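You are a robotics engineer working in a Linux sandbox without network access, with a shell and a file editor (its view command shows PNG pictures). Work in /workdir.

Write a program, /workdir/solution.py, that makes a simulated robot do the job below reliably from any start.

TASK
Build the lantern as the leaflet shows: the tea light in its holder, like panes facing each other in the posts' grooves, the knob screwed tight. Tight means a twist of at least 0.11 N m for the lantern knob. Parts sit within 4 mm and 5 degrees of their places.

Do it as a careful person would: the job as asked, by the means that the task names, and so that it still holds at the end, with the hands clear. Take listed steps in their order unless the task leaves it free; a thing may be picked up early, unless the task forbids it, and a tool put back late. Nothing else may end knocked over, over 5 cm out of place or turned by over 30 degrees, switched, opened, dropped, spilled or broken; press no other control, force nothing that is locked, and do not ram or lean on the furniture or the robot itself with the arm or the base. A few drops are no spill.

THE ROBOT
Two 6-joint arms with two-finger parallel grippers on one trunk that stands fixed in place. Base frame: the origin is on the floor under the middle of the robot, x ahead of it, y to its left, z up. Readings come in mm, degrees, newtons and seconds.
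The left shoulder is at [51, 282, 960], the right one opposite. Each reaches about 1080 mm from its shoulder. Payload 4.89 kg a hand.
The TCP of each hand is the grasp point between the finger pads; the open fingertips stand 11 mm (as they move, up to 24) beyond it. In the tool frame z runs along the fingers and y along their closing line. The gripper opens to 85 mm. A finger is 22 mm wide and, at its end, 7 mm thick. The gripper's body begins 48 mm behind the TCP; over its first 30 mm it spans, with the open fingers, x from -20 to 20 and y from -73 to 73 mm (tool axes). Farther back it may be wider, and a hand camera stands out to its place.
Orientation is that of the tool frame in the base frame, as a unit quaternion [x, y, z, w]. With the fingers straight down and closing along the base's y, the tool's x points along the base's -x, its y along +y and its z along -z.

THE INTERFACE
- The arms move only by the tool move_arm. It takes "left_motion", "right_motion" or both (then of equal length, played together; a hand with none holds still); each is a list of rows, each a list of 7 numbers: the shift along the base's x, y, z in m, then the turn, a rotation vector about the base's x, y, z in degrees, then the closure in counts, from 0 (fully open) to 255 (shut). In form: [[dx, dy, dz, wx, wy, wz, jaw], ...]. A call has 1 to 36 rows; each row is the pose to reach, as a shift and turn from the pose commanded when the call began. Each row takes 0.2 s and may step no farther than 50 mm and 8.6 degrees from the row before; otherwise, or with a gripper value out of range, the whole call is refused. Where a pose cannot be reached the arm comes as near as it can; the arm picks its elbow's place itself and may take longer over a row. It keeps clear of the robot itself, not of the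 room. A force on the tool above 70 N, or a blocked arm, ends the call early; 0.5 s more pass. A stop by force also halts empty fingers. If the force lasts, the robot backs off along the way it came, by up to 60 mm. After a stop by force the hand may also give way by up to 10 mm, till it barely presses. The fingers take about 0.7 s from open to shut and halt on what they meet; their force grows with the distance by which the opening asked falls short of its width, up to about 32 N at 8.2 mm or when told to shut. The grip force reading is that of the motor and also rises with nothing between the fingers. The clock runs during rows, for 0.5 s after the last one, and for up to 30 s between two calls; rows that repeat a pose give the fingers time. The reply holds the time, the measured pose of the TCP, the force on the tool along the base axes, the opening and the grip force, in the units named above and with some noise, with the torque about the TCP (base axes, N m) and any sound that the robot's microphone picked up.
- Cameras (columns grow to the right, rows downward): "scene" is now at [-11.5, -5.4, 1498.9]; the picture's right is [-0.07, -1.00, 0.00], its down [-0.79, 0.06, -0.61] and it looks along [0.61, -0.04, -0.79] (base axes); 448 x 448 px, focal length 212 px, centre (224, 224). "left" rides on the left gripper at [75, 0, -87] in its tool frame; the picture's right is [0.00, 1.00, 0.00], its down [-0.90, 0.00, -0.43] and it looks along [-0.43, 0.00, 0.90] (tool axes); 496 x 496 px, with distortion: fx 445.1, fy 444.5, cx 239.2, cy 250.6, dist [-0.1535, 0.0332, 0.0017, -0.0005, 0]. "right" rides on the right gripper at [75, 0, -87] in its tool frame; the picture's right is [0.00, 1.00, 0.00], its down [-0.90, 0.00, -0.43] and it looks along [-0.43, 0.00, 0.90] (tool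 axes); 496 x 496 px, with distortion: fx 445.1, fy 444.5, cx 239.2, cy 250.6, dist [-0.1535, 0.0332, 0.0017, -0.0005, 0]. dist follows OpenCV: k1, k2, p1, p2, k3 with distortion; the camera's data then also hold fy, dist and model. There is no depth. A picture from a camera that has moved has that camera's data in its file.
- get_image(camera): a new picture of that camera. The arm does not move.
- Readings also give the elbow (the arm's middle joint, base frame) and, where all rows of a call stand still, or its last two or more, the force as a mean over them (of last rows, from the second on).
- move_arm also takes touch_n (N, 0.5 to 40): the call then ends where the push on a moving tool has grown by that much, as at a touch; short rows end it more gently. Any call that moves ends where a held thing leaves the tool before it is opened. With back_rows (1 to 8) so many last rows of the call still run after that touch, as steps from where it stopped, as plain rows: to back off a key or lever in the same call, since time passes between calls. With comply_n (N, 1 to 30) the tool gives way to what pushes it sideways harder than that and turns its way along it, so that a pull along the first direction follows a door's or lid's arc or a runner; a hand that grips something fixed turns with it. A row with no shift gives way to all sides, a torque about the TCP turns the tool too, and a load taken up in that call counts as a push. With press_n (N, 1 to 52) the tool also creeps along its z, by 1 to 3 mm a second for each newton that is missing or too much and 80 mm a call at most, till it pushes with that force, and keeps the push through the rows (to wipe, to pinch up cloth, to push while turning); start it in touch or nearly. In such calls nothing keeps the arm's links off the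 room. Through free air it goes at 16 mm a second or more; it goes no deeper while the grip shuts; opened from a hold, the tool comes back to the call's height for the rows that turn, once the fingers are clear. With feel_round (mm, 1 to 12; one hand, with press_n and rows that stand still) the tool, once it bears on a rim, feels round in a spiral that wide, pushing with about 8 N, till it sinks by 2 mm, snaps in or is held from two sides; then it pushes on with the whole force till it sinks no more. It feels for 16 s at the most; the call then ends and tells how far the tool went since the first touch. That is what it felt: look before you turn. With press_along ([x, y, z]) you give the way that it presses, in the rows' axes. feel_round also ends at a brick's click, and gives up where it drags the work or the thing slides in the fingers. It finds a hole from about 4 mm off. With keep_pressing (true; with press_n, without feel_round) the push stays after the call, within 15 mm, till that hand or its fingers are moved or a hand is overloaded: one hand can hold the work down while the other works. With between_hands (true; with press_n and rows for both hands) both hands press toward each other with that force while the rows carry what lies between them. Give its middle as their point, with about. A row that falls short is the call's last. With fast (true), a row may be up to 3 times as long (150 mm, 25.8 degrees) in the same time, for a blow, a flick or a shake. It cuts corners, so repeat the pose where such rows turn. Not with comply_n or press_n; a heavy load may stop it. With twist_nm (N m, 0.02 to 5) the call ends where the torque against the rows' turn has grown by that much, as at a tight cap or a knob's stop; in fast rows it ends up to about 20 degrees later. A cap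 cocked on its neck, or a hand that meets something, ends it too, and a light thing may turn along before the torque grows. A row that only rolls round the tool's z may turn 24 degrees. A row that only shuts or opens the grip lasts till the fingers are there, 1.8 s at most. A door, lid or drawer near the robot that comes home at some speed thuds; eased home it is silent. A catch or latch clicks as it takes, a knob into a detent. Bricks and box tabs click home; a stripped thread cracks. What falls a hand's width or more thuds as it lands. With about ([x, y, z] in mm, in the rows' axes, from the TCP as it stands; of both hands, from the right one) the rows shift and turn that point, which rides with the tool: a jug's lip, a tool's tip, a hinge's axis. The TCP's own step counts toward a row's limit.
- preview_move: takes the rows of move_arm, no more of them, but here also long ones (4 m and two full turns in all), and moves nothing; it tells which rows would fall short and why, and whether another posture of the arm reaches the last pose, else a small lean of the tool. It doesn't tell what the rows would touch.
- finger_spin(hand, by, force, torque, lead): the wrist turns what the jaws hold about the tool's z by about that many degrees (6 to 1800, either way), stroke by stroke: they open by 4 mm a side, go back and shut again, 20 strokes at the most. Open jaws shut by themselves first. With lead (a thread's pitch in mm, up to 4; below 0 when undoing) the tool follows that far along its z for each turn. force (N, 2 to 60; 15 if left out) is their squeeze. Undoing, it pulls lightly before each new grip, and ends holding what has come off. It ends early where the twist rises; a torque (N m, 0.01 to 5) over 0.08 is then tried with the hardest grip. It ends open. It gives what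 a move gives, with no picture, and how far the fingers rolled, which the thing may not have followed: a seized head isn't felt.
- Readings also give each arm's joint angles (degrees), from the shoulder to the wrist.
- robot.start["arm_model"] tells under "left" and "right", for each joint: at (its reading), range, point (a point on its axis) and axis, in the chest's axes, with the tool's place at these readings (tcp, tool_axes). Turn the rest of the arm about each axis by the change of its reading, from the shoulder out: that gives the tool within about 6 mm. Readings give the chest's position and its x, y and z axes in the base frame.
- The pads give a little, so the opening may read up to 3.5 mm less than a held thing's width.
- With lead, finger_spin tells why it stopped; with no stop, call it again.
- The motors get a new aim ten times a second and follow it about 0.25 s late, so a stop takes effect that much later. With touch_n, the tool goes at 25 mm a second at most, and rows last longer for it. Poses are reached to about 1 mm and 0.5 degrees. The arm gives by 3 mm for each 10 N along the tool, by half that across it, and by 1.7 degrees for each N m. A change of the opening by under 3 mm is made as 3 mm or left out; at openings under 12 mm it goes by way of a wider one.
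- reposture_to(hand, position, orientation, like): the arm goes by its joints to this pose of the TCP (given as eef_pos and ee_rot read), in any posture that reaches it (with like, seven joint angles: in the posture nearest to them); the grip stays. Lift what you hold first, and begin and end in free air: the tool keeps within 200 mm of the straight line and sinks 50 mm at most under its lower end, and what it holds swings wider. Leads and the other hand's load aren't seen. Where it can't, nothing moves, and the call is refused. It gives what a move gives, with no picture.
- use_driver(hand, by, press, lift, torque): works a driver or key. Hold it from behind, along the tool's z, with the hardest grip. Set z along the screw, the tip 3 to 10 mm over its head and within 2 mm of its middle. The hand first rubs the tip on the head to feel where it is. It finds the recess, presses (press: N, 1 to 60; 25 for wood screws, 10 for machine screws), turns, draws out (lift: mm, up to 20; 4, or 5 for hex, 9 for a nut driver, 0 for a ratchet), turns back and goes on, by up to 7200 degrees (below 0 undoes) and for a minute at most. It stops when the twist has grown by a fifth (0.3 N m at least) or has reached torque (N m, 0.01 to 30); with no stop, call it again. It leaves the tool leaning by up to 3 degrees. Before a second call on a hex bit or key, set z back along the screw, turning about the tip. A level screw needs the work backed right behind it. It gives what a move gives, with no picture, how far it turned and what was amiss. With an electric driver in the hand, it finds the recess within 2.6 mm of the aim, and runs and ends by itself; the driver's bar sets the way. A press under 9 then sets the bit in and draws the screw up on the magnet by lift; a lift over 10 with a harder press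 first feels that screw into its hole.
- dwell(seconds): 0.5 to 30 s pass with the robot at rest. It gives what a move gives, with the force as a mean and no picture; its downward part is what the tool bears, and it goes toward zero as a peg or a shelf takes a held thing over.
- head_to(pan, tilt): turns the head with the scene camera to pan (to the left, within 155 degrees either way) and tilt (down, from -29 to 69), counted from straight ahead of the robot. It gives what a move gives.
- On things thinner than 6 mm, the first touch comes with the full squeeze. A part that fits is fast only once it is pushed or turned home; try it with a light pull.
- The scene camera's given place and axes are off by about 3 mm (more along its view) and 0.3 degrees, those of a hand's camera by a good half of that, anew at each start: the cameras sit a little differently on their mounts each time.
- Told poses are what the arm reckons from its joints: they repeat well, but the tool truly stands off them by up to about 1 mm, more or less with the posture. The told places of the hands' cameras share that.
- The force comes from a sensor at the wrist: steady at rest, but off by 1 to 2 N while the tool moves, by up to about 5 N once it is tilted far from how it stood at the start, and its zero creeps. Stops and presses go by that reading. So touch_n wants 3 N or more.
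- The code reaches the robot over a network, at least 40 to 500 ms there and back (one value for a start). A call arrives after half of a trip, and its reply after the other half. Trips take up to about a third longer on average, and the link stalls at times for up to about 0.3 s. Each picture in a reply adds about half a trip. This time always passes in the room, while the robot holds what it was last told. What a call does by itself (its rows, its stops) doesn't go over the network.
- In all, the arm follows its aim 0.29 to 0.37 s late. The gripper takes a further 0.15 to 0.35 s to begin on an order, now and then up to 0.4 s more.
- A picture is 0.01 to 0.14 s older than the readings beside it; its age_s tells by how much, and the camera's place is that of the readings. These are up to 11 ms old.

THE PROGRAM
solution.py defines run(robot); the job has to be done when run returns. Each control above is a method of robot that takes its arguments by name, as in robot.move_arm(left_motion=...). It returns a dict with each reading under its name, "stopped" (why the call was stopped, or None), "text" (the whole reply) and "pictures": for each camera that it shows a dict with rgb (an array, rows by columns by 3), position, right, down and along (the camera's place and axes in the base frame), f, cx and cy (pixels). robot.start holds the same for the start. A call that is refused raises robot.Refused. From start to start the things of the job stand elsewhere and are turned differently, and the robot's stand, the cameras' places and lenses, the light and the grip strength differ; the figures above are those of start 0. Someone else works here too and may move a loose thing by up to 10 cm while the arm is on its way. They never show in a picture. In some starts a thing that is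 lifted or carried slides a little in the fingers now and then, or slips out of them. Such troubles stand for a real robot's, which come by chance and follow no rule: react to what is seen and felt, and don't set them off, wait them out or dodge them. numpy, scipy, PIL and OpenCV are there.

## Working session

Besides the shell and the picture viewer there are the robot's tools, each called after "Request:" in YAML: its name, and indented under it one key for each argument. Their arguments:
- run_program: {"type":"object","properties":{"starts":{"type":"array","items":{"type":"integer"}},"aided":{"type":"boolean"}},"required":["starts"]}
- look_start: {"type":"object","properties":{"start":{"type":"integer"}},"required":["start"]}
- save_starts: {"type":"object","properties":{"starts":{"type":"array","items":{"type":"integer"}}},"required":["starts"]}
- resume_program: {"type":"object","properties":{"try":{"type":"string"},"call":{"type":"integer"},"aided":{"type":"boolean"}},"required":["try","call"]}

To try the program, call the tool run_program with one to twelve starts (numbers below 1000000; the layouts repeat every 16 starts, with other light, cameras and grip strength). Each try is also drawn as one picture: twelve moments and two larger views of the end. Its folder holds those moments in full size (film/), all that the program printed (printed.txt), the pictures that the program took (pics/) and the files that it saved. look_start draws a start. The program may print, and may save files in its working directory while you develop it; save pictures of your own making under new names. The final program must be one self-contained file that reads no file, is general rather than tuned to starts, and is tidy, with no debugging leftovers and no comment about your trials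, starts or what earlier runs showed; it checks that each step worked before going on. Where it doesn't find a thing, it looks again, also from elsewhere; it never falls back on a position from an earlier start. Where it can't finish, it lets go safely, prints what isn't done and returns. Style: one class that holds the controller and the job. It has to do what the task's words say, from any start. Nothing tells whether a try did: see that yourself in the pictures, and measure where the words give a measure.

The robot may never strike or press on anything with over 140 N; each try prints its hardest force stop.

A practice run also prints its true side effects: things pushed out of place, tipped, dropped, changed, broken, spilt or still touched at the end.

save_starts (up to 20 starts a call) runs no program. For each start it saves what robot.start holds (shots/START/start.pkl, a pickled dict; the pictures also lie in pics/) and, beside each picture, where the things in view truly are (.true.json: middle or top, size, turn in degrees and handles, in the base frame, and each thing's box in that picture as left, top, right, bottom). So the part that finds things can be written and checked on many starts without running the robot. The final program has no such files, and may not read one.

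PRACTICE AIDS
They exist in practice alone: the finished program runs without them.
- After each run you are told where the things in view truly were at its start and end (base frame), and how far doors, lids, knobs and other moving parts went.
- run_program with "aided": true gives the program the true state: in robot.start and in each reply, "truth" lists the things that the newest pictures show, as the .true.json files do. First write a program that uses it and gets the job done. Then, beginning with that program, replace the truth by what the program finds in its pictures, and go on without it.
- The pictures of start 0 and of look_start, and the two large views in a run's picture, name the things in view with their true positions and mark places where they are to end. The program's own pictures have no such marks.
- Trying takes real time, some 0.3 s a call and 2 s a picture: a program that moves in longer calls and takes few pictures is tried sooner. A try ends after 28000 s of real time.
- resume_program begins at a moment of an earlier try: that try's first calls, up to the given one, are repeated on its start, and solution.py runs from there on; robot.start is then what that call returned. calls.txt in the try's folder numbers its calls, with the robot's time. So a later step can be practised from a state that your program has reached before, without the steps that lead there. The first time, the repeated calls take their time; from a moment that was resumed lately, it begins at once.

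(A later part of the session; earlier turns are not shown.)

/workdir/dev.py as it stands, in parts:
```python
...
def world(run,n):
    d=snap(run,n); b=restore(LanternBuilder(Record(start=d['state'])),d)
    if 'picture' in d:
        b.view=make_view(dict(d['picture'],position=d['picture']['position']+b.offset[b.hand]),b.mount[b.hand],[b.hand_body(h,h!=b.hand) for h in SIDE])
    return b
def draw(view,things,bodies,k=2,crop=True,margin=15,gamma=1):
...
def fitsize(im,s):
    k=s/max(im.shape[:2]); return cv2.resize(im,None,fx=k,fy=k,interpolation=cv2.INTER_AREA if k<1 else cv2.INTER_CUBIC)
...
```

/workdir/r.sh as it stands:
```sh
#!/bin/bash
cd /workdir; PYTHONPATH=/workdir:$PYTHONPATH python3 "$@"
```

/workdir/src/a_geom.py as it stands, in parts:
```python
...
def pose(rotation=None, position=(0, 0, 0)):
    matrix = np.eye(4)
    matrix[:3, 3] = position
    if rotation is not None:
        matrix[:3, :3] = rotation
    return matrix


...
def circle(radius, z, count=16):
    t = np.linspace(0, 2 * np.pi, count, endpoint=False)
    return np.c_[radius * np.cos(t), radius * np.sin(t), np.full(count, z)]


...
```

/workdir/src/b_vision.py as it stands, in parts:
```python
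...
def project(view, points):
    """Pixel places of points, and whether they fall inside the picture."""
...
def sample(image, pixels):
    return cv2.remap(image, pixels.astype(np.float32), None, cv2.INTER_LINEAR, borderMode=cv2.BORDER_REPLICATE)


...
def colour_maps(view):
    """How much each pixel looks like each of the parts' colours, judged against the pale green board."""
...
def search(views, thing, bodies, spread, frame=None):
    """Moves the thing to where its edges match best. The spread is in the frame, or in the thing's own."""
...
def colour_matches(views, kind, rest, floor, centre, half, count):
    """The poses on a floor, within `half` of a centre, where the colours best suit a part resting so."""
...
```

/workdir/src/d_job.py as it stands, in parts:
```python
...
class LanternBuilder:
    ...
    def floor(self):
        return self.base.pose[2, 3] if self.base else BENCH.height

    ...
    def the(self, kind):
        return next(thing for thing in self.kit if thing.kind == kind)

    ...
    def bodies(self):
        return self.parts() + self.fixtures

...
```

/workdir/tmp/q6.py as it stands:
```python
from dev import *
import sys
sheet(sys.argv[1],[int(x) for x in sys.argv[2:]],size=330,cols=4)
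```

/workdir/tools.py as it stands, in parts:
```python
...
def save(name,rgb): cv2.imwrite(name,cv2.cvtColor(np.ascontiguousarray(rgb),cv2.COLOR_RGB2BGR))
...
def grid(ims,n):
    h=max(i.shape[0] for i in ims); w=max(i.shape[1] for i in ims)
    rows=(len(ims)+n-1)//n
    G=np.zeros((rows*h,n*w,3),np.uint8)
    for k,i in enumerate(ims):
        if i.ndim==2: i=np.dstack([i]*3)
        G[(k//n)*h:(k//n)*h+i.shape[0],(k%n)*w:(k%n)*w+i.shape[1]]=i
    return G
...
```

Request:
run_program:
  starts: [129,135,136,141,130,131,132,133,134,137,138,140]

```text
start 129: the program ran to its end; ended at 1088 s after 506 calls; force stops 0; side effects: none; picture: runs/026_start129/film.png
truly, at the start (base frame, mm): tea light holder middle [765.0, -335.0, 776.0], turned -90.0 degrees; battery tea light middle [845.0, -335.0, 790.0], turned -90.0 degrees; lantern post middle [755.0, -45.0, 836.0], turned 0.0 degrees; lantern post middle [755.0, 10.0, 836.0], turned -90.0 degrees; lantern post middle [755.0, 65.0, 836.0], turned -180.0 degrees; lantern post middle [755.0, 120.0, 836.0], turned -90.0 degrees; berry pane middle [866.0, 135.0, 821.0], turned -90.0 degrees; blue flower pane middle [866.0, 0.0, 821.0], turned -90.0 degrees; berry pane middle [926.0, 0.0, 821.0], turned -90.0 degrees; blue flower pane middle [926.0, 135.0, 821.0], turned -90.0 degrees; lantern top frame middle [757.0, -455.0, 777.0], turned -90.0 degrees; lantern roof middle [925.0, -455.0, 803.0], turned -90.0 degrees; lantern knob middle [975.0, -349.0, 783.0], turned -122.0 degrees; lantern base middle [830.0, -200.0, 783.0], turned -90.0 degrees; lantern work board middle [835.0, -200.0, 775.0], turned -90.0 degrees
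truly, at the end (base frame, mm): lantern post middle [779.0, -249.0, 843.0], turned -1.0 degrees; lantern post middle [781.0, -149.0, 842.0], turned -92.0 degrees; lantern post middle [880.0, -251.0, 842.0], turned 89.0 degrees; lantern post middle [881.0, -151.0, 842.0], turned 178.0 degrees; berry pane middle [780.0, -199.0, 845.0], turned -91.0 degrees; blue flower pane middle [828.0, -250.0, 845.0], turned 179.0 degrees; blue flower pane middle [831.0, -150.0, 845.0], turned 0.0 degrees; lantern top frame middle [830.0, -200.0, 909.0], turned -91.0 degrees; lantern roof middle [830.0, -200.0, 943.0], turned -92.0 degrees; lantern knob middle [830.0, -200.0, 981.0], turned -125.0 degrees
truly, parts that move: drying box door turns from 0 (shut) to 110 (open) degrees: 0 at the start, 0 to 0 on the way, 0 at the end; drying box knob turns from -35 (shut) to 35 (open) degrees: -35 at the start, -35 to -35 on the way, -35 at the end
The lantern is built.

start 135: the program ran to its end; ended at 1204 s after 506 calls; force stops 0; side effects: none; picture: runs/026_start135/film.png
truly, at the start (base frame, mm): tea light holder middle [655.0, 53.0, 776.0], turned -83.0 degrees; battery tea light middle [803.0, 107.0, 790.0], turned 143.0 degrees; lantern post middle [705.0, 155.0, 836.0], turned 0.0 degrees; lantern post middle [705.0, 210.0, 836.0], turned -90.0 degrees; lantern post middle [705.0, 265.0, 836.0], turned -180.0 degrees; lantern post middle [705.0, 320.0, 836.0], turned -90.0 degrees; berry pane middle [816.0, 335.0, 821.0], turned -90.0 degrees; blue flower pane middle [816.0, 200.0, 821.0], turned -90.0 degrees; berry pane middle [876.0, 200.0, 821.0], turned -90.0 degrees; blue flower pane middle [876.0, 335.0, 821.0], turned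 -90.0 degrees; lantern top frame middle [707.0, -255.0, 777.0], turned -90.0 degrees; lantern roof middle [947.0, -208.0, 803.0], turned -176.0 degrees; lantern knob middle [939.0, 2.0, 783.0], turned -117.0 degrees; lantern base middle [780.0, 0.0, 783.0], turned -90.0 degrees; lantern work board middle [785.0, 0.0, 775.0], turned -90.0 degrees
truly, at the end (base frame, mm): lantern post middle [730.0, -49.0, 842.0], turned -1.0 degrees; lantern post middle [730.0, 51.0, 842.0], turned -91.0 degrees; berry pane middle [730.0, 1.0, 845.0], turned -90.0 degrees; lantern top frame middle [780.0, 0.0, 908.0], turned -1.0 degrees; lantern roof middle [780.0, 0.0, 943.0], turned 179.0 degrees; lantern knob middle [780.0, 0.0, 981.0], turned -118.0 degrees
truly, parts that move: drying box door turns from 0 (shut) to 110 (open) degrees: 0 at the start, 0 to 0 on the way, 0 at the end
The lantern is built.

start 136: the program ran to its end; ended at 220 s after 66 calls; force stops 0; side effects: none; picture: runs/026_start136/film.png
truly, at the start (base frame, mm): tea light holder middle [696.0, -102.0, 776.0], turned 121.0 degrees; battery tea light middle [845.0, -285.0, 790.0], turned -90.0 degrees; lantern post middle [755.0, 5.0, 836.0], turned 0.0 degrees; lantern post middle [755.0, 60.0, 836.0], turned -90.0 degrees; lantern post middle [755.0, 115.0, 836.0], turned -180.0 degrees; lantern post middle [755.0, 170.0, 836.0], turned -90.0 degrees; berry pane middle [866.0, 185.0, 821.0], turned -90.0 degrees; blue flower pane middle [866.0, 50.0, 821.0], turned -90.0 degrees; berry pane middle [926.0, 50.0, 821.0], turned -90.0 degrees; blue flower pane middle [926.0, 185.0, 821.0], turned -90.0 degrees; lantern top frame middle [757.0, -405.0, 777.0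], turned -90.0 degrees; lantern roof middle [990.0, -401.0, 803.0], turned -78.0 degrees; lantern knob middle [932.0, -77.0, 783.0], turned -180.0 degrees; lantern base middle [830.0, -150.0, 783.0], turned -90.0 degrees; lantern work board middle [835.0, -150.0, 775.0], turned -90.0 degrees
truly, at the end (base frame, mm): tea light holder middle [696.0, -102.0, 776.0], turned 121.0 degrees; battery tea light middle [845.0, -285.0, 790.0], turned -90.0 degrees; lantern post middle [755.0, 5.0, 836.0], turned 0.0 degrees; lantern post middle [755.0, 60.0, 836.0], turned -90.0 degrees; lantern post middle [755.0, 115.0, 836.0], turned -180.0 degrees; lantern post middle [755.0, 170.0, 836.0], turned -90.0 degrees; berry pane middle [866.0, 185.0, 821.0], turned -90.0 degrees; blue flower pane middle [866.0, 50.0, 821.0], turned -90.0 degrees; berry pane middle [926.0, 50.0, 821.0], turned -90.0 degrees; blue flower pane middle [926.0, 185.0, 821.0], turned -90.0 degrees; lantern top frame middle [757.0, -405.0, 777.0], turned -90.0 degrees; lantern roof middle [990.0, -401.0, 803.0], turned -78.0 degrees
truly, parts that move: drying box door turns from 0 (shut) to 110 (open) degrees: 0 at the start, 0 to 0 on the way, 0 at the end
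Stopped, as not found: light. Not done: finding the parts, the holder, the tea light, the posts, the panes, the top frame, the roof, the knob, tightening the knob.

start 141: the program ran to its end; ended at 1051 s after 507 calls; force stops 0; side effects: none; picture: runs/026_start141/film.png
truly, at the start (base frame, mm): tea light holder middle [715.0, -135.0, 776.0], turned -90.0 degrees; battery tea light middle [863.0, 111.0, 790.0], turned -88.0 degrees; lantern post middle [705.0, 155.0, 836.0], turned 0.0 degrees; lantern post middle [705.0, 210.0, 836.0], turned -90.0 degrees; lantern post middle [705.0, 265.0, 836.0], turned 180.0 degrees; lantern post middle [705.0, 320.0, 836.0], turned -90.0 degrees; berry pane middle [816.0, 335.0, 821.0], turned -90.0 degrees; blue flower pane middle [816.0, 200.0, 821.0], turned -90.0 degrees; berry pane middle [876.0, 200.0, 821.0], turned -90.0 degrees; blue flower pane middle [876.0, 335.0, 821.0], turned -90.0 degrees; lantern top frame middle [707.0, -255.0, 777.0], turned -90.0 degrees; lantern roof middle [961.0, -244.0, 802.0], turned 75.0 degrees; lantern knob middle [926.0, -65.0, 783.0], turned 3.0 degrees; lantern base middle [780.0, 0.0, 783.0], turned -90.0 degrees; lantern work board middle [785.0, 0.0, 775.0], turned -90.0 degrees
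truly, at the end (base frame, mm): lantern post middle [729.0, -49.0, 843.0], turned -1.0 degrees; lantern post middle [731.0, 51.0, 842.0], turned -91.0 degrees; berry pane middle [730.0, 1.0, 845.0], turned -90.0 degrees; lantern top frame middle [780.0, 0.0, 909.0], turned -1.0 degrees; lantern roof middle [780.0, 0.0, 943.0], turned 88.0 degrees; lantern knob middle [780.0, 0.0, 981.0], turned -14.0 degrees
truly, parts that move: drying box door turns from 0 (shut) to 110 (open) degrees: 0 at the start, 0 to 0 on the way, 0 at the end; drying box knob turns from -35 (shut) to 35 (open) degrees: -35 at the start, -35 to -35 on the way, -35 at the end
The lantern is built.

start 130: the program ran to its end; ended at 1043 s after 463 calls; force stops 0; side effects: none; picture: runs/026_start130/film.png
truly, at the start (base frame, mm): tea light holder middle [715.0, -235.0, 776.0], turned -90.0 degrees; battery tea light middle [795.0, -235.0, 790.0], turned -90.0 degrees; lantern post middle [705.0, 55.0, 836.0], turned 0.0 degrees; lantern post middle [705.0, 110.0, 836.0], turned -90.0 degrees; lantern post middle [705.0, 165.0, 836.0], turned 180.0 degrees; lantern post middle [705.0, 220.0, 836.0], turned -90.0 degrees; berry pane middle [816.0, 235.0, 821.0], turned -90.0 degrees; blue flower pane middle [816.0, 100.0, 821.0], turned -90.0 degrees; berry pane middle [876.0, 100.0, 821.0], turned -90.0 degrees; blue flower pane middle [876.0, 235.0, 821.0], turned -90.0 degrees; lantern top frame middle [707.0, -355.0, 777.0], turned -90.0 degrees; lantern roof middle [875.0, -355.0, 803.0], turned -90.0 degrees; lantern knob middle [924.0, -196.0, 783.0], turned 143.0 degrees; lantern base middle [780.0, -100.0, 783.0], turned -90.0 degrees; lantern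 work board middle [785.0, -100.0, 775.0], turned -90.0 degrees
truly, at the end (base frame, mm): lantern post middle [729.0, -149.0, 842.0], turned -2.0 degrees; lantern post middle [831.0, -51.0, 842.0], turned 178.0 degrees; lantern post middle [731.0, -49.0, 842.0], turned -92.0 degrees; berry pane middle [781.0, -50.0, 845.0], turned -1.0 degrees; blue flower pane middle [730.0, -99.0, 845.0], turned -91.0 degrees; lantern top frame middle [780.0, -100.0, 908.0], turned -92.0 degrees; lantern roof middle [780.0, -100.0, 943.0], turned -93.0 degrees; lantern knob middle [780.0, -100.0, 981.0], turned 140.0 degrees
truly, parts that move: drying box door turns from 0 (shut) to 110 (open) degrees: 0 at the start, 0 to 0 on the way, 0 at the end; drying box knob turns from -35 (shut) to 35 (open) degrees: -35 at the start, -35 to -35 on the way, -35 at the end
The lantern is built.

start 131: the program ran to its end; ended at 1217 s after 506 calls; force stops 0; side effects: none; picture: runs/026_start131/film.png
truly, at the start (base frame, mm): tea light holder middle [715.0, -40.0, 776.0], turned 136.0 degrees; battery tea light middle [745.0, -285.0, 790.0], turned -90.0 degrees; lantern post middle [655.0, 5.0, 836.0], turned 0.0 degrees; lantern post middle [655.0, 60.0, 836.0], turned -90.0 degrees; lantern post middle [655.0, 115.0, 836.0], turned 180.0 degrees; lantern post middle [655.0, 170.0, 836.0], turned -90.0 degrees; berry pane middle [766.0, 185.0, 821.0], turned -90.0 degrees; blue flower pane middle [766.0, 50.0, 821.0], turned -90.0 degrees; berry pane middle [826.0, 50.0, 821.0], turned -90.0 degrees; blue flower pane middle [826.0, 185.0, 821.0], turned -90.0 degrees; lantern top frame middle [657.0, -405.0, 777.0], turned -90.0 degrees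; lantern roof middle [934.0, -410.0, 799.0], turned 46.0 degrees; lantern knob middle [837.0, -128.0, 783.0], turned -146.0 degrees; lantern base middle [730.0, -150.0, 783.0], turned -90.0 degrees; lantern work board middle [735.0, -150.0, 775.0], turned -90.0 degrees
truly, at the end (base frame, mm): lantern post middle [680.0, -200.0, 842.0], turned -2.0 degrees; lantern post middle [780.0, -101.0, 843.0], turned -180.0 degrees; lantern post middle [780.0, -200.0, 842.0], turned 90.0 degrees; lantern post middle [680.0, -100.0, 842.0], turned -90.0 degrees; berry pane middle [731.0, -100.0, 845.0], turned 0.0 degrees; blue flower pane middle [680.0, -151.0, 845.0], turned -89.0 degrees; lantern top frame middle [730.0, -150.0, 908.0], turned -90.0 degrees; lantern roof middle [730.0, -150.0, 943.0], turned 89.0 degrees; lantern knob middle [730.0, -150.0, 981.0], turned 124.0 degrees
truly, parts that move: drying box door turns from 0 (shut) to 110 (open) degrees: 0 at the start, 0 to 0 on the way, 0 at the end; drying box knob turns from -35 (shut) to 35 (open) degrees: -35 at the start, -35 to -35 on the way, -35 at the end
Starting on the holder again: a part slipped out of the fingers.
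Starting on the holder again: a part slipped out of the fingers.
The lantern is built.

start 132: the program ran to its end; ended at 1051 s after 467 calls; force stops 0; side effects: none; picture: runs/026_start132/film.png
truly, at the start (base frame, mm): tea light holder middle [615.0, -135.0, 776.0], turned -90.0 degrees; battery tea light middle [544.0, 86.0, 790.0], turned -80.0 degrees; lantern post middle [605.0, 155.0, 836.0], turned 0.0 degrees; lantern post middle [605.0, 210.0, 836.0], turned -90.0 degrees; lantern post middle [605.0, 265.0, 836.0], turned 180.0 degrees; lantern post middle [605.0, 320.0, 836.0], turned -90.0 degrees; berry pane middle [716.0, 335.0, 821.0], turned -90.0 degrees; blue flower pane middle [716.0, 200.0, 821.0], turned -90.0 degrees; berry pane middle [776.0, 200.0, 821.0], turned -90.0 degrees; blue flower pane middle [776.0, 335.0, 821.0], turned -90.0 degrees; lantern top frame middle [607.0, -255.0, 777.0], turned -90.0 degrees; lantern roof middle [850.0, -322.0, 803.0], turned 83.0 degrees; lantern knob middle [886.0, -145.0, 774.0], turned -61.0 degrees; lantern base middle [680.0, 0.0, 783.0], turned -90.0 degrees; lantern work board middle [685.0, 0.0, 775.0], turned -90.0 degrees
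truly, at the end (base frame, mm): lantern post middle [629.0, -50.0, 842.0], turned -1.0 degrees; lantern post middle [631.0, 51.0, 843.0], turned -91.0 degrees; blue flower pane middle [630.0, 1.0, 845.0], turned -91.0 degrees; lantern top frame middle [680.0, 0.0, 909.0], turned -91.0 degrees; lantern roof middle [680.0, 0.0, 943.0], turned 89.0 degrees; lantern knob middle [680.0, 0.0, 981.0], turned -62.0 degrees
truly, parts that move: drying box door turns from 0 (shut) to 110 (open) degrees: 0 at the start, 0 to 0 on the way, 0 at the end; drying box knob turns from -35 (shut) to 35 (open) degrees: -35 at the start, -35 to -35 on the way, -35 at the end
The lantern is built.

start 133: the program ran to its end; ended at 1057 s after 487 calls; force stops 0; side effects: none; picture: runs/026_start133/film.png
truly, at the start (base frame, mm): tea light holder middle [615.0, -235.0, 776.0], turned -90.0 degrees; battery tea light middle [565.0, 7.0, 790.0], turned -55.0 degrees; lantern post middle [605.0, 55.0, 836.0], turned 0.0 degrees; lantern post middle [605.0, 110.0, 836.0], turned -90.0 degrees; lantern post middle [605.0, 165.0, 836.0], turned 180.0 degrees; lantern post middle [605.0, 220.0, 836.0], turned -90.0 degrees; berry pane middle [716.0, 235.0, 821.0], turned -90.0 degrees; blue flower pane middle [716.0, 100.0, 821.0], turned -90.0 degrees; berry pane middle [776.0, 100.0, 821.0], turned -90.0 degrees; blue flower pane middle [776.0, 235.0, 821.0], turned -90.0 degrees; lantern top frame middle [607.0, -355.0, 777.0], turned -90.0 degrees; lantern roof middle [775.0, -355.0, 803.0], turned -90.0 degrees; lantern knob middle [861.0, -236.0, 774.0], turned 108.0 degrees; lantern base middle [680.0, -100.0, 783.0], turned -90.0 degrees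; lantern work board middle [685.0, -100.0, 775.0], turned -90.0 degrees
truly, at the end (base frame, mm): lantern post middle [629.0, -149.0, 842.0], turned -2.0 degrees; lantern post middle [731.0, -51.0, 842.0], turned 178.0 degrees; lantern post middle [631.0, -49.0, 842.0], turned -91.0 degrees; berry pane middle [678.0, -150.0, 845.0], turned -1.0 degrees; berry pane middle [681.0, -50.0, 845.0], turned -1.0 degrees; blue flower pane middle [630.0, -98.0, 845.0], turned -92.0 degrees; lantern top frame middle [680.0, -100.0, 908.0], turned -91.0 degrees; lantern roof middle [680.0, -100.0, 943.0], turned -91.0 degrees; lantern knob middle [680.0, -100.0, 981.0], turned 122.0 degrees
truly, parts that move: drying box door turns from 0 (shut) to 110 (open) degrees: 0 at the start, 0 to 0 on the way, 0 at the end; drying box knob turns from -35 (shut) to 35 (open) degrees: -35 at the start, -35 to -35 on the way, -35 at the end
Starting on the roof again: a part slipped out of the fingers.
The lantern is built.

start 134: the program ran to its end; ended at 778 s after 435 calls; force stops 0; side effects: none; picture: runs/026_start134/film.png
truly, at the start (base frame, mm): tea light holder middle [715.0, -235.0, 776.0], turned -90.0 degrees; battery tea light middle [795.0, -235.0, 790.0], turned -90.0 degrees; lantern post middle [705.0, 55.0, 836.0], turned 0.0 degrees; lantern post middle [705.0, 110.0, 836.0], turned -90.0 degrees; lantern post middle [705.0, 165.0, 836.0], turned 180.0 degrees; lantern post middle [705.0, 220.0, 836.0], turned -90.0 degrees; berry pane middle [816.0, 235.0, 821.0], turned -90.0 degrees; blue flower pane middle [816.0, 100.0, 821.0], turned -90.0 degrees; berry pane middle [876.0, 100.0, 821.0], turned -90.0 degrees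; blue flower pane middle [876.0, 235.0, 821.0], turned -90.0 degrees; lantern top frame middle [707.0, -355.0, 777.0], turned -90.0 degrees; lantern roof middle [958.0, -422.0, 802.0], turned 98.0 degrees; lantern knob middle [976.0, -246.0, 774.0], turned -112.0 degrees; lantern work board middle [785.0, -100.0, 775.0], turned -90.0 degrees; lantern base middle [780.0, -100.0, 783.0], turned -90.0 degrees
truly, at the end (base frame, mm): lantern post middle [730.0, -150.0, 842.0], turned 0.0 degrees; lantern post middle [830.0, -50.0, 843.0], turned 180.0 degrees; lantern post middle [730.0, -50.0, 843.0], turned -90.0 degrees; berry pane middle [780.0, -50.0, 845.0], turned 0.0 degrees; blue flower pane middle [730.0, -100.0, 845.0], turned -90.0 degrees; lantern top frame middle [780.0, -101.0, 909.0], turned -90.0 degrees; lantern roof middle [779.0, -101.0, 943.0], turned 90.0 degrees; lantern knob middle [986.0, -45.0, 776.0], turned -15.0 degrees
truly, parts that move: drying box door turns from 0 (shut) to 110 (open) degrees: 0 at the start, 0 to 0 on the way, 0 at the end; drying box knob turns from -35 (shut) to 35 (open) degrees: -35 at the start, -35 to -35 on the way, -35 at the end
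Starting on the knob again: the right hand did not get through.
Stopped, as the knob is out of reach. Not done: the knob, tightening the knob.

start 137: the program ran to its end; ended at 1050 s after 484 calls; force stops 0; side effects: none; picture: runs/026_start137/film.png
truly, at the start (base frame, mm): tea light holder middle [660.0, 60.0, 776.0], turned 77.0 degrees; battery tea light middle [695.0, -185.0, 790.0], turned -90.0 degrees; lantern post middle [605.0, 105.0, 836.0], turned 0.0 degrees; lantern post middle [605.0, 160.0, 836.0], turned -90.0 degrees; lantern post middle [605.0, 215.0, 836.0], turned -180.0 degrees; lantern post middle [605.0, 270.0, 836.0], turned -90.0 degrees; berry pane middle [716.0, 285.0, 821.0], turned -90.0 degrees; blue flower pane middle [716.0, 150.0, 821.0], turned -90.0 degrees; berry pane middle [776.0, 150.0, 821.0], turned -90.0 degrees; blue flower pane middle [776.0, 285.0, 821.0], turned -90.0 degrees; lantern top frame middle [607.0, -305.0, 777.0], turned -90.0 degrees; lantern roof middle [869.0, -247.0, 800.0], turned -79.0 degrees; lantern knob middle [799.0, -43.0, 783.0], turned -141.0 degrees; lantern base middle [680.0, -50.0, 783.0], turned -90.0 degrees; lantern work board middle [685.0, -50.0, 775.0], turned -90.0 degrees; 34 mm flat brush middle [728.0, 652.0, 774.0], turned -155.0 degrees
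truly, at the end (base frame, mm): lantern post middle [629.0, -99.0, 842.0], turned -2.0 degrees; lantern post middle [731.0, -1.0, 843.0], turned 179.0 degrees; lantern post middle [729.0, -101.0, 842.0], turned 89.0 degrees; lantern post middle [630.0, 1.0, 843.0], turned -91.0 degrees; berry pane middle [679.0, -100.0, 845.0], turned 179.0 degrees; berry pane middle [682.0, 0.0, 845.0], turned -1.0 degrees; blue flower pane middle [630.0, -50.0, 845.0], turned -90.0 degrees; lantern top frame middle [680.0, -50.0, 909.0], turned -91.0 degrees; lantern roof middle [680.0, -50.0, 943.0], turned -92.0 degrees; lantern knob middle [680.0, -50.0, 981.0], turned 67.0 degrees
truly, parts that move: drying box door turns from 0 (shut) to 110 (open) degrees: 0 at the start, 0 to 0 on the way, 0 at the end; drying box knob turns from -35 (shut) to 35 (open) degrees: -35 at the start, -35 to -35 on the way, -35 at the end
Starting on the blue pane again: a part slipped out of the fingers.
The lantern is built.

start 138: the program ran to its end; ended at 1133 s after 479 calls; force stops 0; side effects: none; picture: runs/026_start138/film.png
truly, at the start (base frame, mm): tea light holder middle [715.0, -185.0, 776.0], turned -90.0 degrees; battery tea light middle [639.0, -5.0, 790.0], turned 156.0 degrees; lantern post middle [705.0, 105.0, 836.0], turned 0.0 degrees; lantern post middle [705.0, 160.0, 836.0], turned -90.0 degrees; lantern post middle [705.0, 215.0, 836.0], turned 180.0 degrees; lantern post middle [705.0, 270.0, 836.0], turned -90.0 degrees; berry pane middle [816.0, 285.0, 821.0], turned -90.0 degrees; blue flower pane middle [816.0, 150.0, 821.0], turned -90.0 degrees; berry pane middle [876.0, 150.0, 821.0], turned -90.0 degrees; blue flower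 pane middle [876.0, 285.0, 821.0], turned -90.0 degrees; lantern top frame middle [707.0, -305.0, 777.0], turned -90.0 degrees; lantern roof middle [875.0, -305.0, 803.0], turned -90.0 degrees; lantern knob middle [910.0, -134.0, 783.0], turned 149.0 degrees; lantern base middle [780.0, -50.0, 783.0], turned -90.0 degrees
truly, at the end (base frame, mm): lantern post middle [729.0, -99.0, 842.0], turned -1.0 degrees; lantern post middle [731.0, 1.0, 842.0], turned -91.0 degrees; lantern post middle [831.0, -1.0, 842.0], turned 178.0 degrees; berry pane middle [730.0, -49.0, 845.0], turned -91.0 degrees; blue flower pane middle [781.0, 0.0, 845.0], turned -1.0 degrees; lantern top frame middle [780.0, -50.0, 908.0], turned -1.0 degrees; lantern roof middle [780.0, -50.0, 943.0], turned -91.0 degrees; lantern knob middle [780.0, -50.0, 981.0], turned 72.0 degrees
truly, parts that move: drying box door turns from 0 (shut) to 110 (open) degrees: 0 at the start, 0 to 0 on the way, 0 at the end
The lantern is built.

start 140: the program ran to its end; ended at 1107 s after 474 calls; force stops 0; side effects: none; picture: runs/026_start140/film.png
truly, at the start (base frame, mm): tea light holder middle [665.0, -235.0, 776.0], turned -90.0 degrees; battery tea light middle [745.0, -235.0, 790.0], turned -90.0 degrees; lantern post middle [655.0, 55.0, 836.0], turned 0.0 degrees; lantern post middle [655.0, 110.0, 836.0], turned -90.0 degrees; lantern post middle [655.0, 165.0, 836.0], turned 180.0 degrees; lantern post middle [655.0, 220.0, 836.0], turned -90.0 degrees; berry pane middle [766.0, 235.0, 821.0], turned -90.0 degrees; blue flower pane middle [766.0, 100.0, 821.0], turned -90.0 degrees; berry pane middle [826.0, 100.0, 821.0], turned -90.0 degrees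; blue flower pane middle [826.0, 235.0, 821.0], turned -90.0 degrees; lantern top frame middle [657.0, -355.0, 777.0], turned -90.0 degrees; lantern roof middle [825.0, -355.0, 803.0], turned -90.0 degrees; lantern knob middle [922.0, -235.0, 774.0], turned -112.0 degrees; lantern base middle [730.0, -100.0, 783.0], turned -90.0 degrees; lantern work board middle [735.0, -100.0, 775.0], turned -90.0 degrees
truly, at the end (base frame, mm): lantern post middle [679.0, -149.0, 842.0], turned -1.0 degrees; lantern post middle [781.0, -51.0, 842.0], turned 179.0 degrees; lantern post middle [681.0, -49.0, 842.0], turned -92.0 degrees; berry pane middle [731.0, -50.0, 845.0], turned 0.0 degrees; blue flower pane middle [680.0, -100.0, 845.0], turned -90.0 degrees; lantern top frame middle [730.0, -100.0, 908.0], turned -91.0 degrees; lantern roof middle [730.0, -100.0, 943.0], turned -92.0 degrees; lantern knob middle [730.0, -100.0, 981.0], turned -98.0 degrees
truly, parts that move: drying box door turns from 0 (shut) to 110 (open) degrees: 0 at the start, 0 to 0 on the way, 0 at the end; drying box knob turns from -35 (shut) to 35 (open) degrees: -35 at the start, -35 to -35 on the way, -35 at the end
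The lantern is built.
```

```bash
cd /workdir; cut -c1-220 runs/026_start134/log.txt | tail -28; ./r.sh tmp/q6.py 026_start136 1 8 9 10 11 20 22 24 25
```

```text
[668] c373 v140 placed frame 0.95 [ 0.29 -0.06 -0.08  0.07 -0.17  0.11]
[668] c373 v140 == mark set_frame real 1112
[668] c373 v140 == mark take373 real 1112
[668] c373 v140 plan roof right 17 [ 948.98 -423.69  832.85  177.59    2.61 -171.69] [ 780.83 -100.67  909.46    0.      0.      0.02]
[678] c377 v141 sight roof 0.87 [ 6.76 -0.08  0.47 -0.77  6.07 -1.03]
[679] c379 v142 sight roof 0.78 [ 0.08 -0.75 -0.45 -0.11  0.21  0.05]
[683] c382 v143 sight roof 0.88 [ 0.1   0.69  0.34  0.12 -0.03  0.  ]
[688] c384 v143 gap 36.0 21.9 [948.1, -423.4, 867.1]
[695] c388 v145 grip 0.84 [ 0.44  0.19  1.31  0.25 -4.55  0.8 ] off [ 0.08 -0.22  0.42] at [ 2.82 -1.28 35.77 -0.39 -4.   -0.63]
[698] c391 v147 grip 0.88 [-0.73  0.01  0.63  0.01  0.29  0.1 ] off [0.33 0.03 0.1 ] at [-0.02 -0.49 19.52 -0.01  0.42 -0.03]
[708] c396 v147 tap from [-0.32 -0.29 11.72] to [ 0.18 -0.09 -0.78] [0.4, 0.1, -1.8]
[708] c398 v149 grip 0.9 [-0.04 -0.05 -0.9  -0.1  -0.21 -0.07] off [-0.53  0.15 -0.3 ] at [-0.15  0.12 -0.12  0.1   0.22  0.05]
[712] c402 v151 placed roof 0.87 [-0.63  0.31 -0.18 -0.15 -0.04  0.03]
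[712] c402 v151 == mark set_roof real 1169
[712] c402 v151 == mark take402 real 1169
[712] c402 v151 plan knob right 20 [ 972.14 -247.34  792.98  179.73   15.55 -165.07] [ 780.2  -100.36  972.18    0.      0.      0.05]
[722] c406 v152 sight knob 0.97 [ 0.68 -0.18 -0.16  0.19 -0.66  0.  ]
[723] c408 v153 sight knob 0.94 [ 0.41 -0.13  0.04 -0.07  0.    0.  ]
[727] c411 v154 sight knob 0.96 [ 0.08  0.16 -0.02 -0.11 -0.22  0.  ]
[730] c413 v154 gap 27.2 22.2 [972.4, -247.2, 827.5]
[738] c417 v156 grip 0.56 [ 5.11 -0.02 -6.11  0.18 -1.68  0.03] off [-0.03  0.22  0.25] at [-6.12 -1.26 37.19 -0.01 -1.71  0.16]
[740] c420 v158 grip 0.63 [ 0.25 -0.05 -1.79 -0.17  0.91 -0.17] off [-0.22 -0.48 -0.2 ] at [-1.49 -0.99 23.36 -0.45  0.68  0.46]
[743] c421 v158 MISHAP RuntimeError: the right hand did not get through 27.6 [782.8, -98.5, 1018.6]
[743] c421 v158 == mark mishap421 real 1209
   !! 423 None ['heard: thud']
[764] c434 v163 FOUND knob [ 982.56  -42.98  788.79 -156.73    0.15 -117.94] moved [ 202.73   58.75 -186.06]
[764] c434 v163 placed knob 0.88 [ 202.41   57.2  -183.39 -156.73    0.15 -117.99]
[778] c435 v163 == mark end real 1265
```

View /workdir/tmp/a.png

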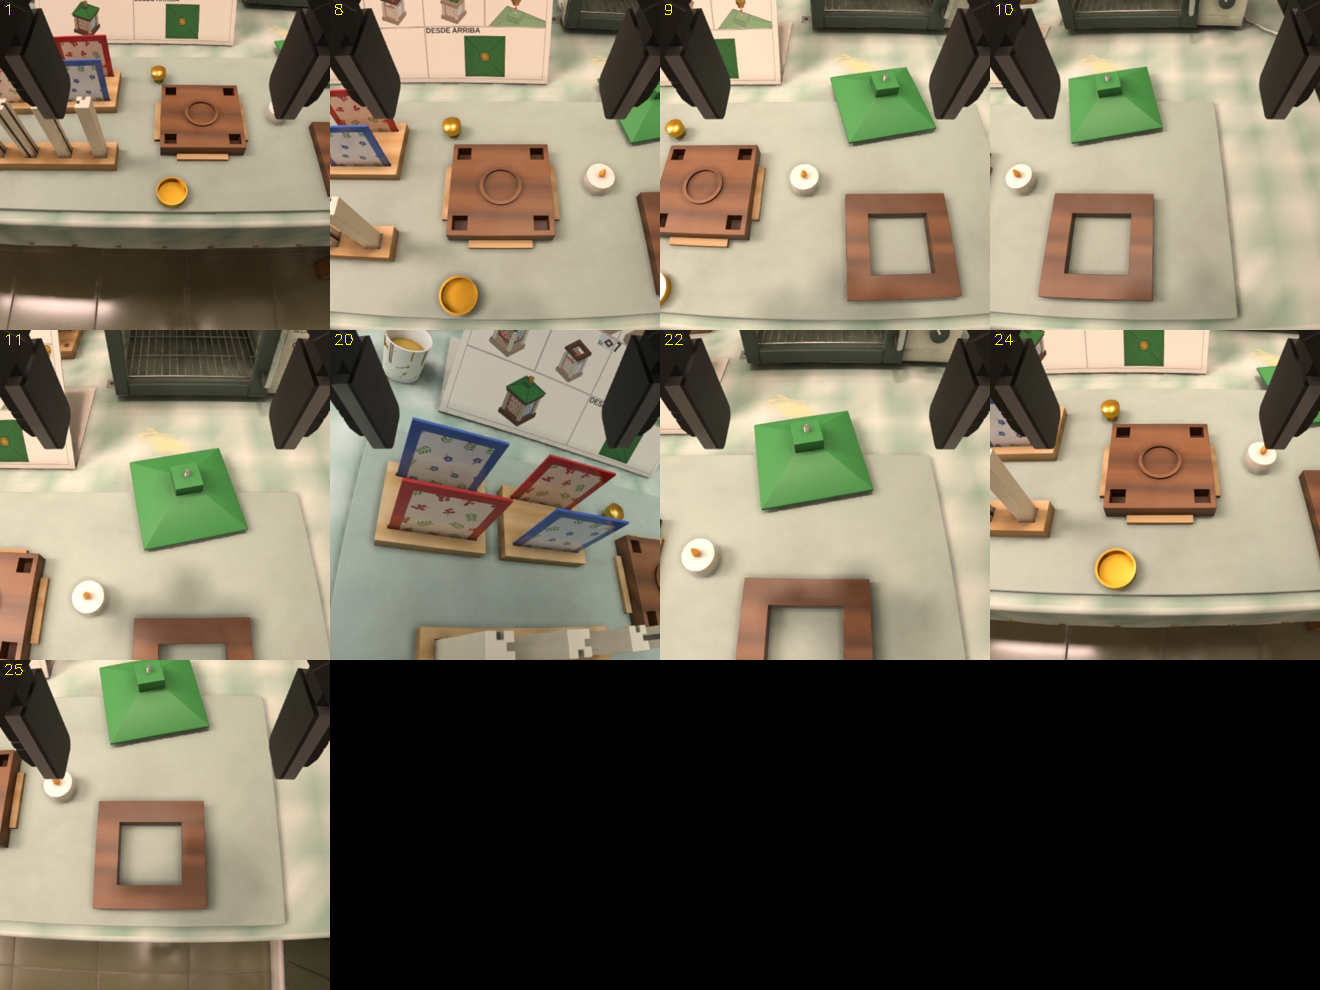

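```bash
cd /workdir; cat > tmp/q13.py <<'E'
from dev import *
run='026_start136'
ims=[]
for n in (8,9,10,11,22,24):
    b=world(run,n); v=b.view
    px,ok=project(v,np.array([845,-285,792.6])+circle(12,0,8)); m=colour_maps(v)
    print(n,sample(v.image,px[None])[0].mean(0).round(0),sample(m['white'],px[None]).round(2), 'board',sample(v.image,project(v,np.array([[800,-250,769.]]))[0][None]).round(0))
    ims.append(fitsize((np.dstack([m['white']]*3)*255).astype(np.uint8)[::-1,::-1].copy(),250))
b=world(run,25); views=[world(run,n).view for n in (8,9,10,11,18,19,20,21,22,23,24,25)]
for c,w in colour_matches(views,'light',np.eye(4),b.floor(),b.base.pose[:2,3]+(40,0),(260,480),10): print(round(c,2),w[:3,3])
run='026_start134'
for n in (154,155,156,157,158,162,163):
    b=world(run,n); k=b.the('knob')
    ims.append(fitsize(draw(b.view,[k] if n<160 else [],b.bodies(),k=4,margin=40),250))
save('tmp/a.png',grid(ims,5))
E
./r.sh tmp/q13.py; sed -n 415,426p runs/026_start134/calls.txt
```

```text
8 [253. 232. 202.] [[0.01 0.   0.   0.   0.   0.03 0.96 0.35]] board [[[196. 187. 161.]]]
9 [255. 254. 231.] [[0. 0. 0. 0. 0. 0. 0. 0.]] board [[[219. 208. 180.]]]
10 [250. 242. 212.] [[0. 0. 0. 0. 0. 0. 0. 0.]] board [[[218. 207. 179.]]]
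11 [255. 254. 241.] [[0. 0. 0. 0. 0. 0. 0. 0.]] board [[[227. 216. 187.]]]
22 [255. 254. 235.] [[0. 0. 0. 0. 0. 0. 0. 0.]] board [[[226. 215. 186.]]]
24 [231. 227. 201.] [[0. 0. 0. 0. 0. 0. 0. 0.]] board [[[213. 203. 175.]]]
0.33 [1044.27   44.71  769.03]
0.33 [1041.27  119.71  769.03]
0.33 [708.27 284.71 769.03]
0.32 [1065.27  167.71  769.03]
0.32 [1038.27 -177.29  769.03]
0.29 [1050.27  -66.29  769.03]
0.29 [1038.27 -213.29  769.03]
0.29 [1083.27  122.71  769.03]
0.27 [957.27 290.71 769.03]
0.27 [1038.27 -576.29  769.03]
415 737.7 s move_arm
416 737.8 s get_image
417 738.1 s get_image
418 740.2 s move_arm
419 740.4 s get_image
420 740.6 s get_image
421 742.8 s move_arm
422 744.1 s move_arm
423 745.5 s move_arm
424 747.0 s move_arm
425 747.2 s get_image
426 747.5 s get_image
```

View /workdir/tmp/a.png

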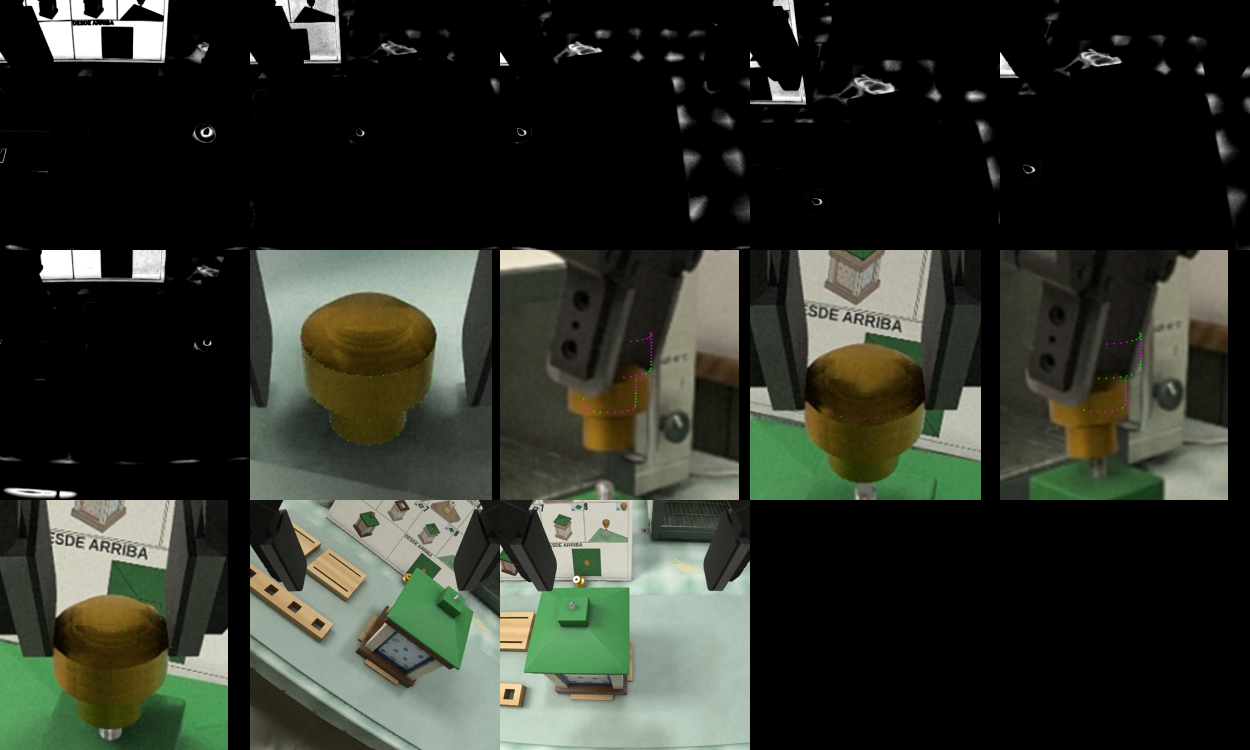

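```bash
cd /workdir; cat > tmp/q14.py <<'E'
import glob,re,numpy as np,collections
sup=collections.defaultdict(list)
for f in sorted(glob.glob('runs/01[4-8]*/log.txt')+glob.glob('runs/026*/log.txt')):
    kind=None
    for l in open(f):
        m=re.search(r'plan (.*?) (left|right) \d+ \[(.*?)\]',l)
        if m: kind=m.group(1); pl=np.array(m.group(3).split(),float)
        m=re.search(r'v(\d+) grip (\S+) \[(.*?)\]',l)
        if m and m.group(2)!='None':
            s=float(m.group(2)); d=np.array(m.group(3).split(),float)
            sup[kind.split()[-1]].append(s)
            if np.abs(d[:3]).max()>3 or np.abs(d[3:]).max()>4 or s<.7: print(f[5:-8],m.group(1),kind,s,d,'lean',pl[4].round())
for k,v in sup.items(): print(k,len(v),np.percentile(v,[0,1,5,25,50]).round(2))
E
python3 tmp/q14.py
```

```text
014_start50 112 red pane 0.9 [ 1.98 -0.48  6.22 -0.16 -0.04  0.02] lean 16.0
014_start52 112 red pane 0.92 [-1.41 -0.17  6.04  0.03 -0.14 -0.26] lean 0.0
014_start55 94 blue pane 0.91 [ 1.23 -0.91  3.82  0.1  -0.24  0.02] lean 8.0
014_start56 62 post 0.94 [ 0.87 -0.58  9.54 -0.08 -0.33 -0.12] lean 8.0
014_start56 117 red pane 0.94 [ 3.44 -0.17  1.89  0.11 -1.05  0.21] lean 32.0
015_start66 125 blue pane 0.82 [ 0.65 -0.33  3.97 -0.16 -0.09  0.24] lean -0.0
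015_start69 114 blue pane 0.97 [-0.57 -0.56  5.53  0.01  0.14  0.35] lean -0.0
015_start75 46 post 0.89 [ 0.84  0.51  7.8  -0.13  0.53 -0.08] lean 0.0
015_start75 57 post 0.87 [ 0.08  0.39  9.78 -0.27  0.52 -0.06] lean 0.0
015_start75 150 roof 0.82 [ 1.41  0.57  4.49  0.19 -0.65 -0.01] lean 2.0
017_start78 134 frame 0.93 [ 0.05  0.36  6.09 -1.01 -0.46  0.04] lean 0.0
017_start80 98 blue pane 0.82 [-0.17  0.14  5.96  0.21  0.36 -0.05] lean 0.0
017_start80 105 red pane 0.91 [ 0.88 -0.64  8.24 -0.27 -0.36  0.17] lean -0.0
017_start81 259 knob 0.92 [ 2.52  0.53 -4.51  0.21 -0.51  0.08] lean 8.0
017_start82 106 red pane 0.86 [ 2.68 -0.47  3.95  0.03 -0.58 -0.07] lean 16.0
017_start82 112 red pane 0.87 [2.95 0.17 7.21 0.49 0.28 0.36] lean 16.0
017_start82 152 roof 0.84 [-0.24  0.05  5.22  0.43  0.74  0.1 ] lean -0.0
017_start86 145 roof 0.91 [ 1.29 -0.32  1.39  0.43 -5.56  2.09] lean 3.0
017_start88 68 post 0.94 [ 1.34 -0.7  12.76 -0.02 -0.42 -0.2 ] lean 8.0
017_start88 97 post 0.98 [ 0.8  -0.56  7.41 -0.4  -0.59 -0.12] lean 0.0
018_start104 105 blue pane 0.95 [ 2.93  0.62  6.03  0.03 -0.38 -0.04] lean 24.0
018_start104 145 red pane 0.96 [-0.47  1.09  4.4   0.17  0.67 -0.14] lean 24.0
018_start89 79 post 0.85 [ 0.23  0.74  8.38 -0.28 -0.34  0.2 ] lean -0.0
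018_start89 90 blue pane 0.88 [-0.28  0.38  3.87  0.01  0.37 -0.01] lean -0.0
018_start89 134 frame 0.96 [-0.23  0.48  6.91 -0.73  0.19  0.23] lean 0.0
018_start91 111 red pane 0.94 [ 0.81  0.4   6.62 -0.    0.11 -0.43] lean -0.0
018_start92 46 post 0.92 [ 0.72 -0.28  4.57  0.18 -0.73  0.01] lean 0.0
018_start93 46 knob 0.87 [ 1.69  0.25  3.27  0.08 -1.66 -0.34] lean 16.0
018_start93 116 blue pane 0.87 [ 0.17  0.08  6.31 -0.09 -0.3   0.08] lean 0.0
018_start97 68 post 0.95 [-0.17  0.11  6.37 -0.17 -0.05 -0.17] lean 0.0
018_start97 79 post 0.94 [-0.36 -0.25  7.45 -0.31  0.42 -0.07] lean 0.0
026_start131 31 holder 0.77 [-0.67 -0.08 15.57 -0.31  0.23  0.09] lean -0.0
026_start133 46 post 0.93 [ 0.63  0.42  7.98  0.   -0.3   0.13] lean -0.0
026_start134 145 roof 0.84 [ 0.44  0.19  1.31  0.25 -4.55  0.8 ] lean 3.0
026_start134 156 knob 0.56 [ 5.11 -0.02 -6.11  0.18 -1.68  0.03] lean 16.0
026_start134 158 knob 0.63 [ 0.25 -0.05 -1.79 -0.17  0.91 -0.17] lean 16.0
026_start137 79 post 0.96 [-0.33  0.07  9.46 -0.62 -1.03  0.08] lean 0.0
026_start140 123 blue pane 0.87 [-0.05  0.66 17.77 -0.04  0.32  0.05] lean -0.0
026_start140 145 roof 0.86 [ 0.13 -0.12  3.94 -0.36 -0.58  0.05] lean -0.0
holder 155 [0.77 0.79 0.83 0.87 0.9 ]
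light 159 [0.74 0.76 0.77 0.82 0.85]
post 635 [0.77 0.81 0.86 0.91 0.93]
pane 684 [0.72 0.78 0.83 0.88 0.91]
frame 150 [0.87 0.88 0.91 0.94 0.95]
roof 150 [0.73 0.73 0.77 0.81 0.84]
knob 196 [0.56 0.7  0.81 0.86 0.9 ]
```

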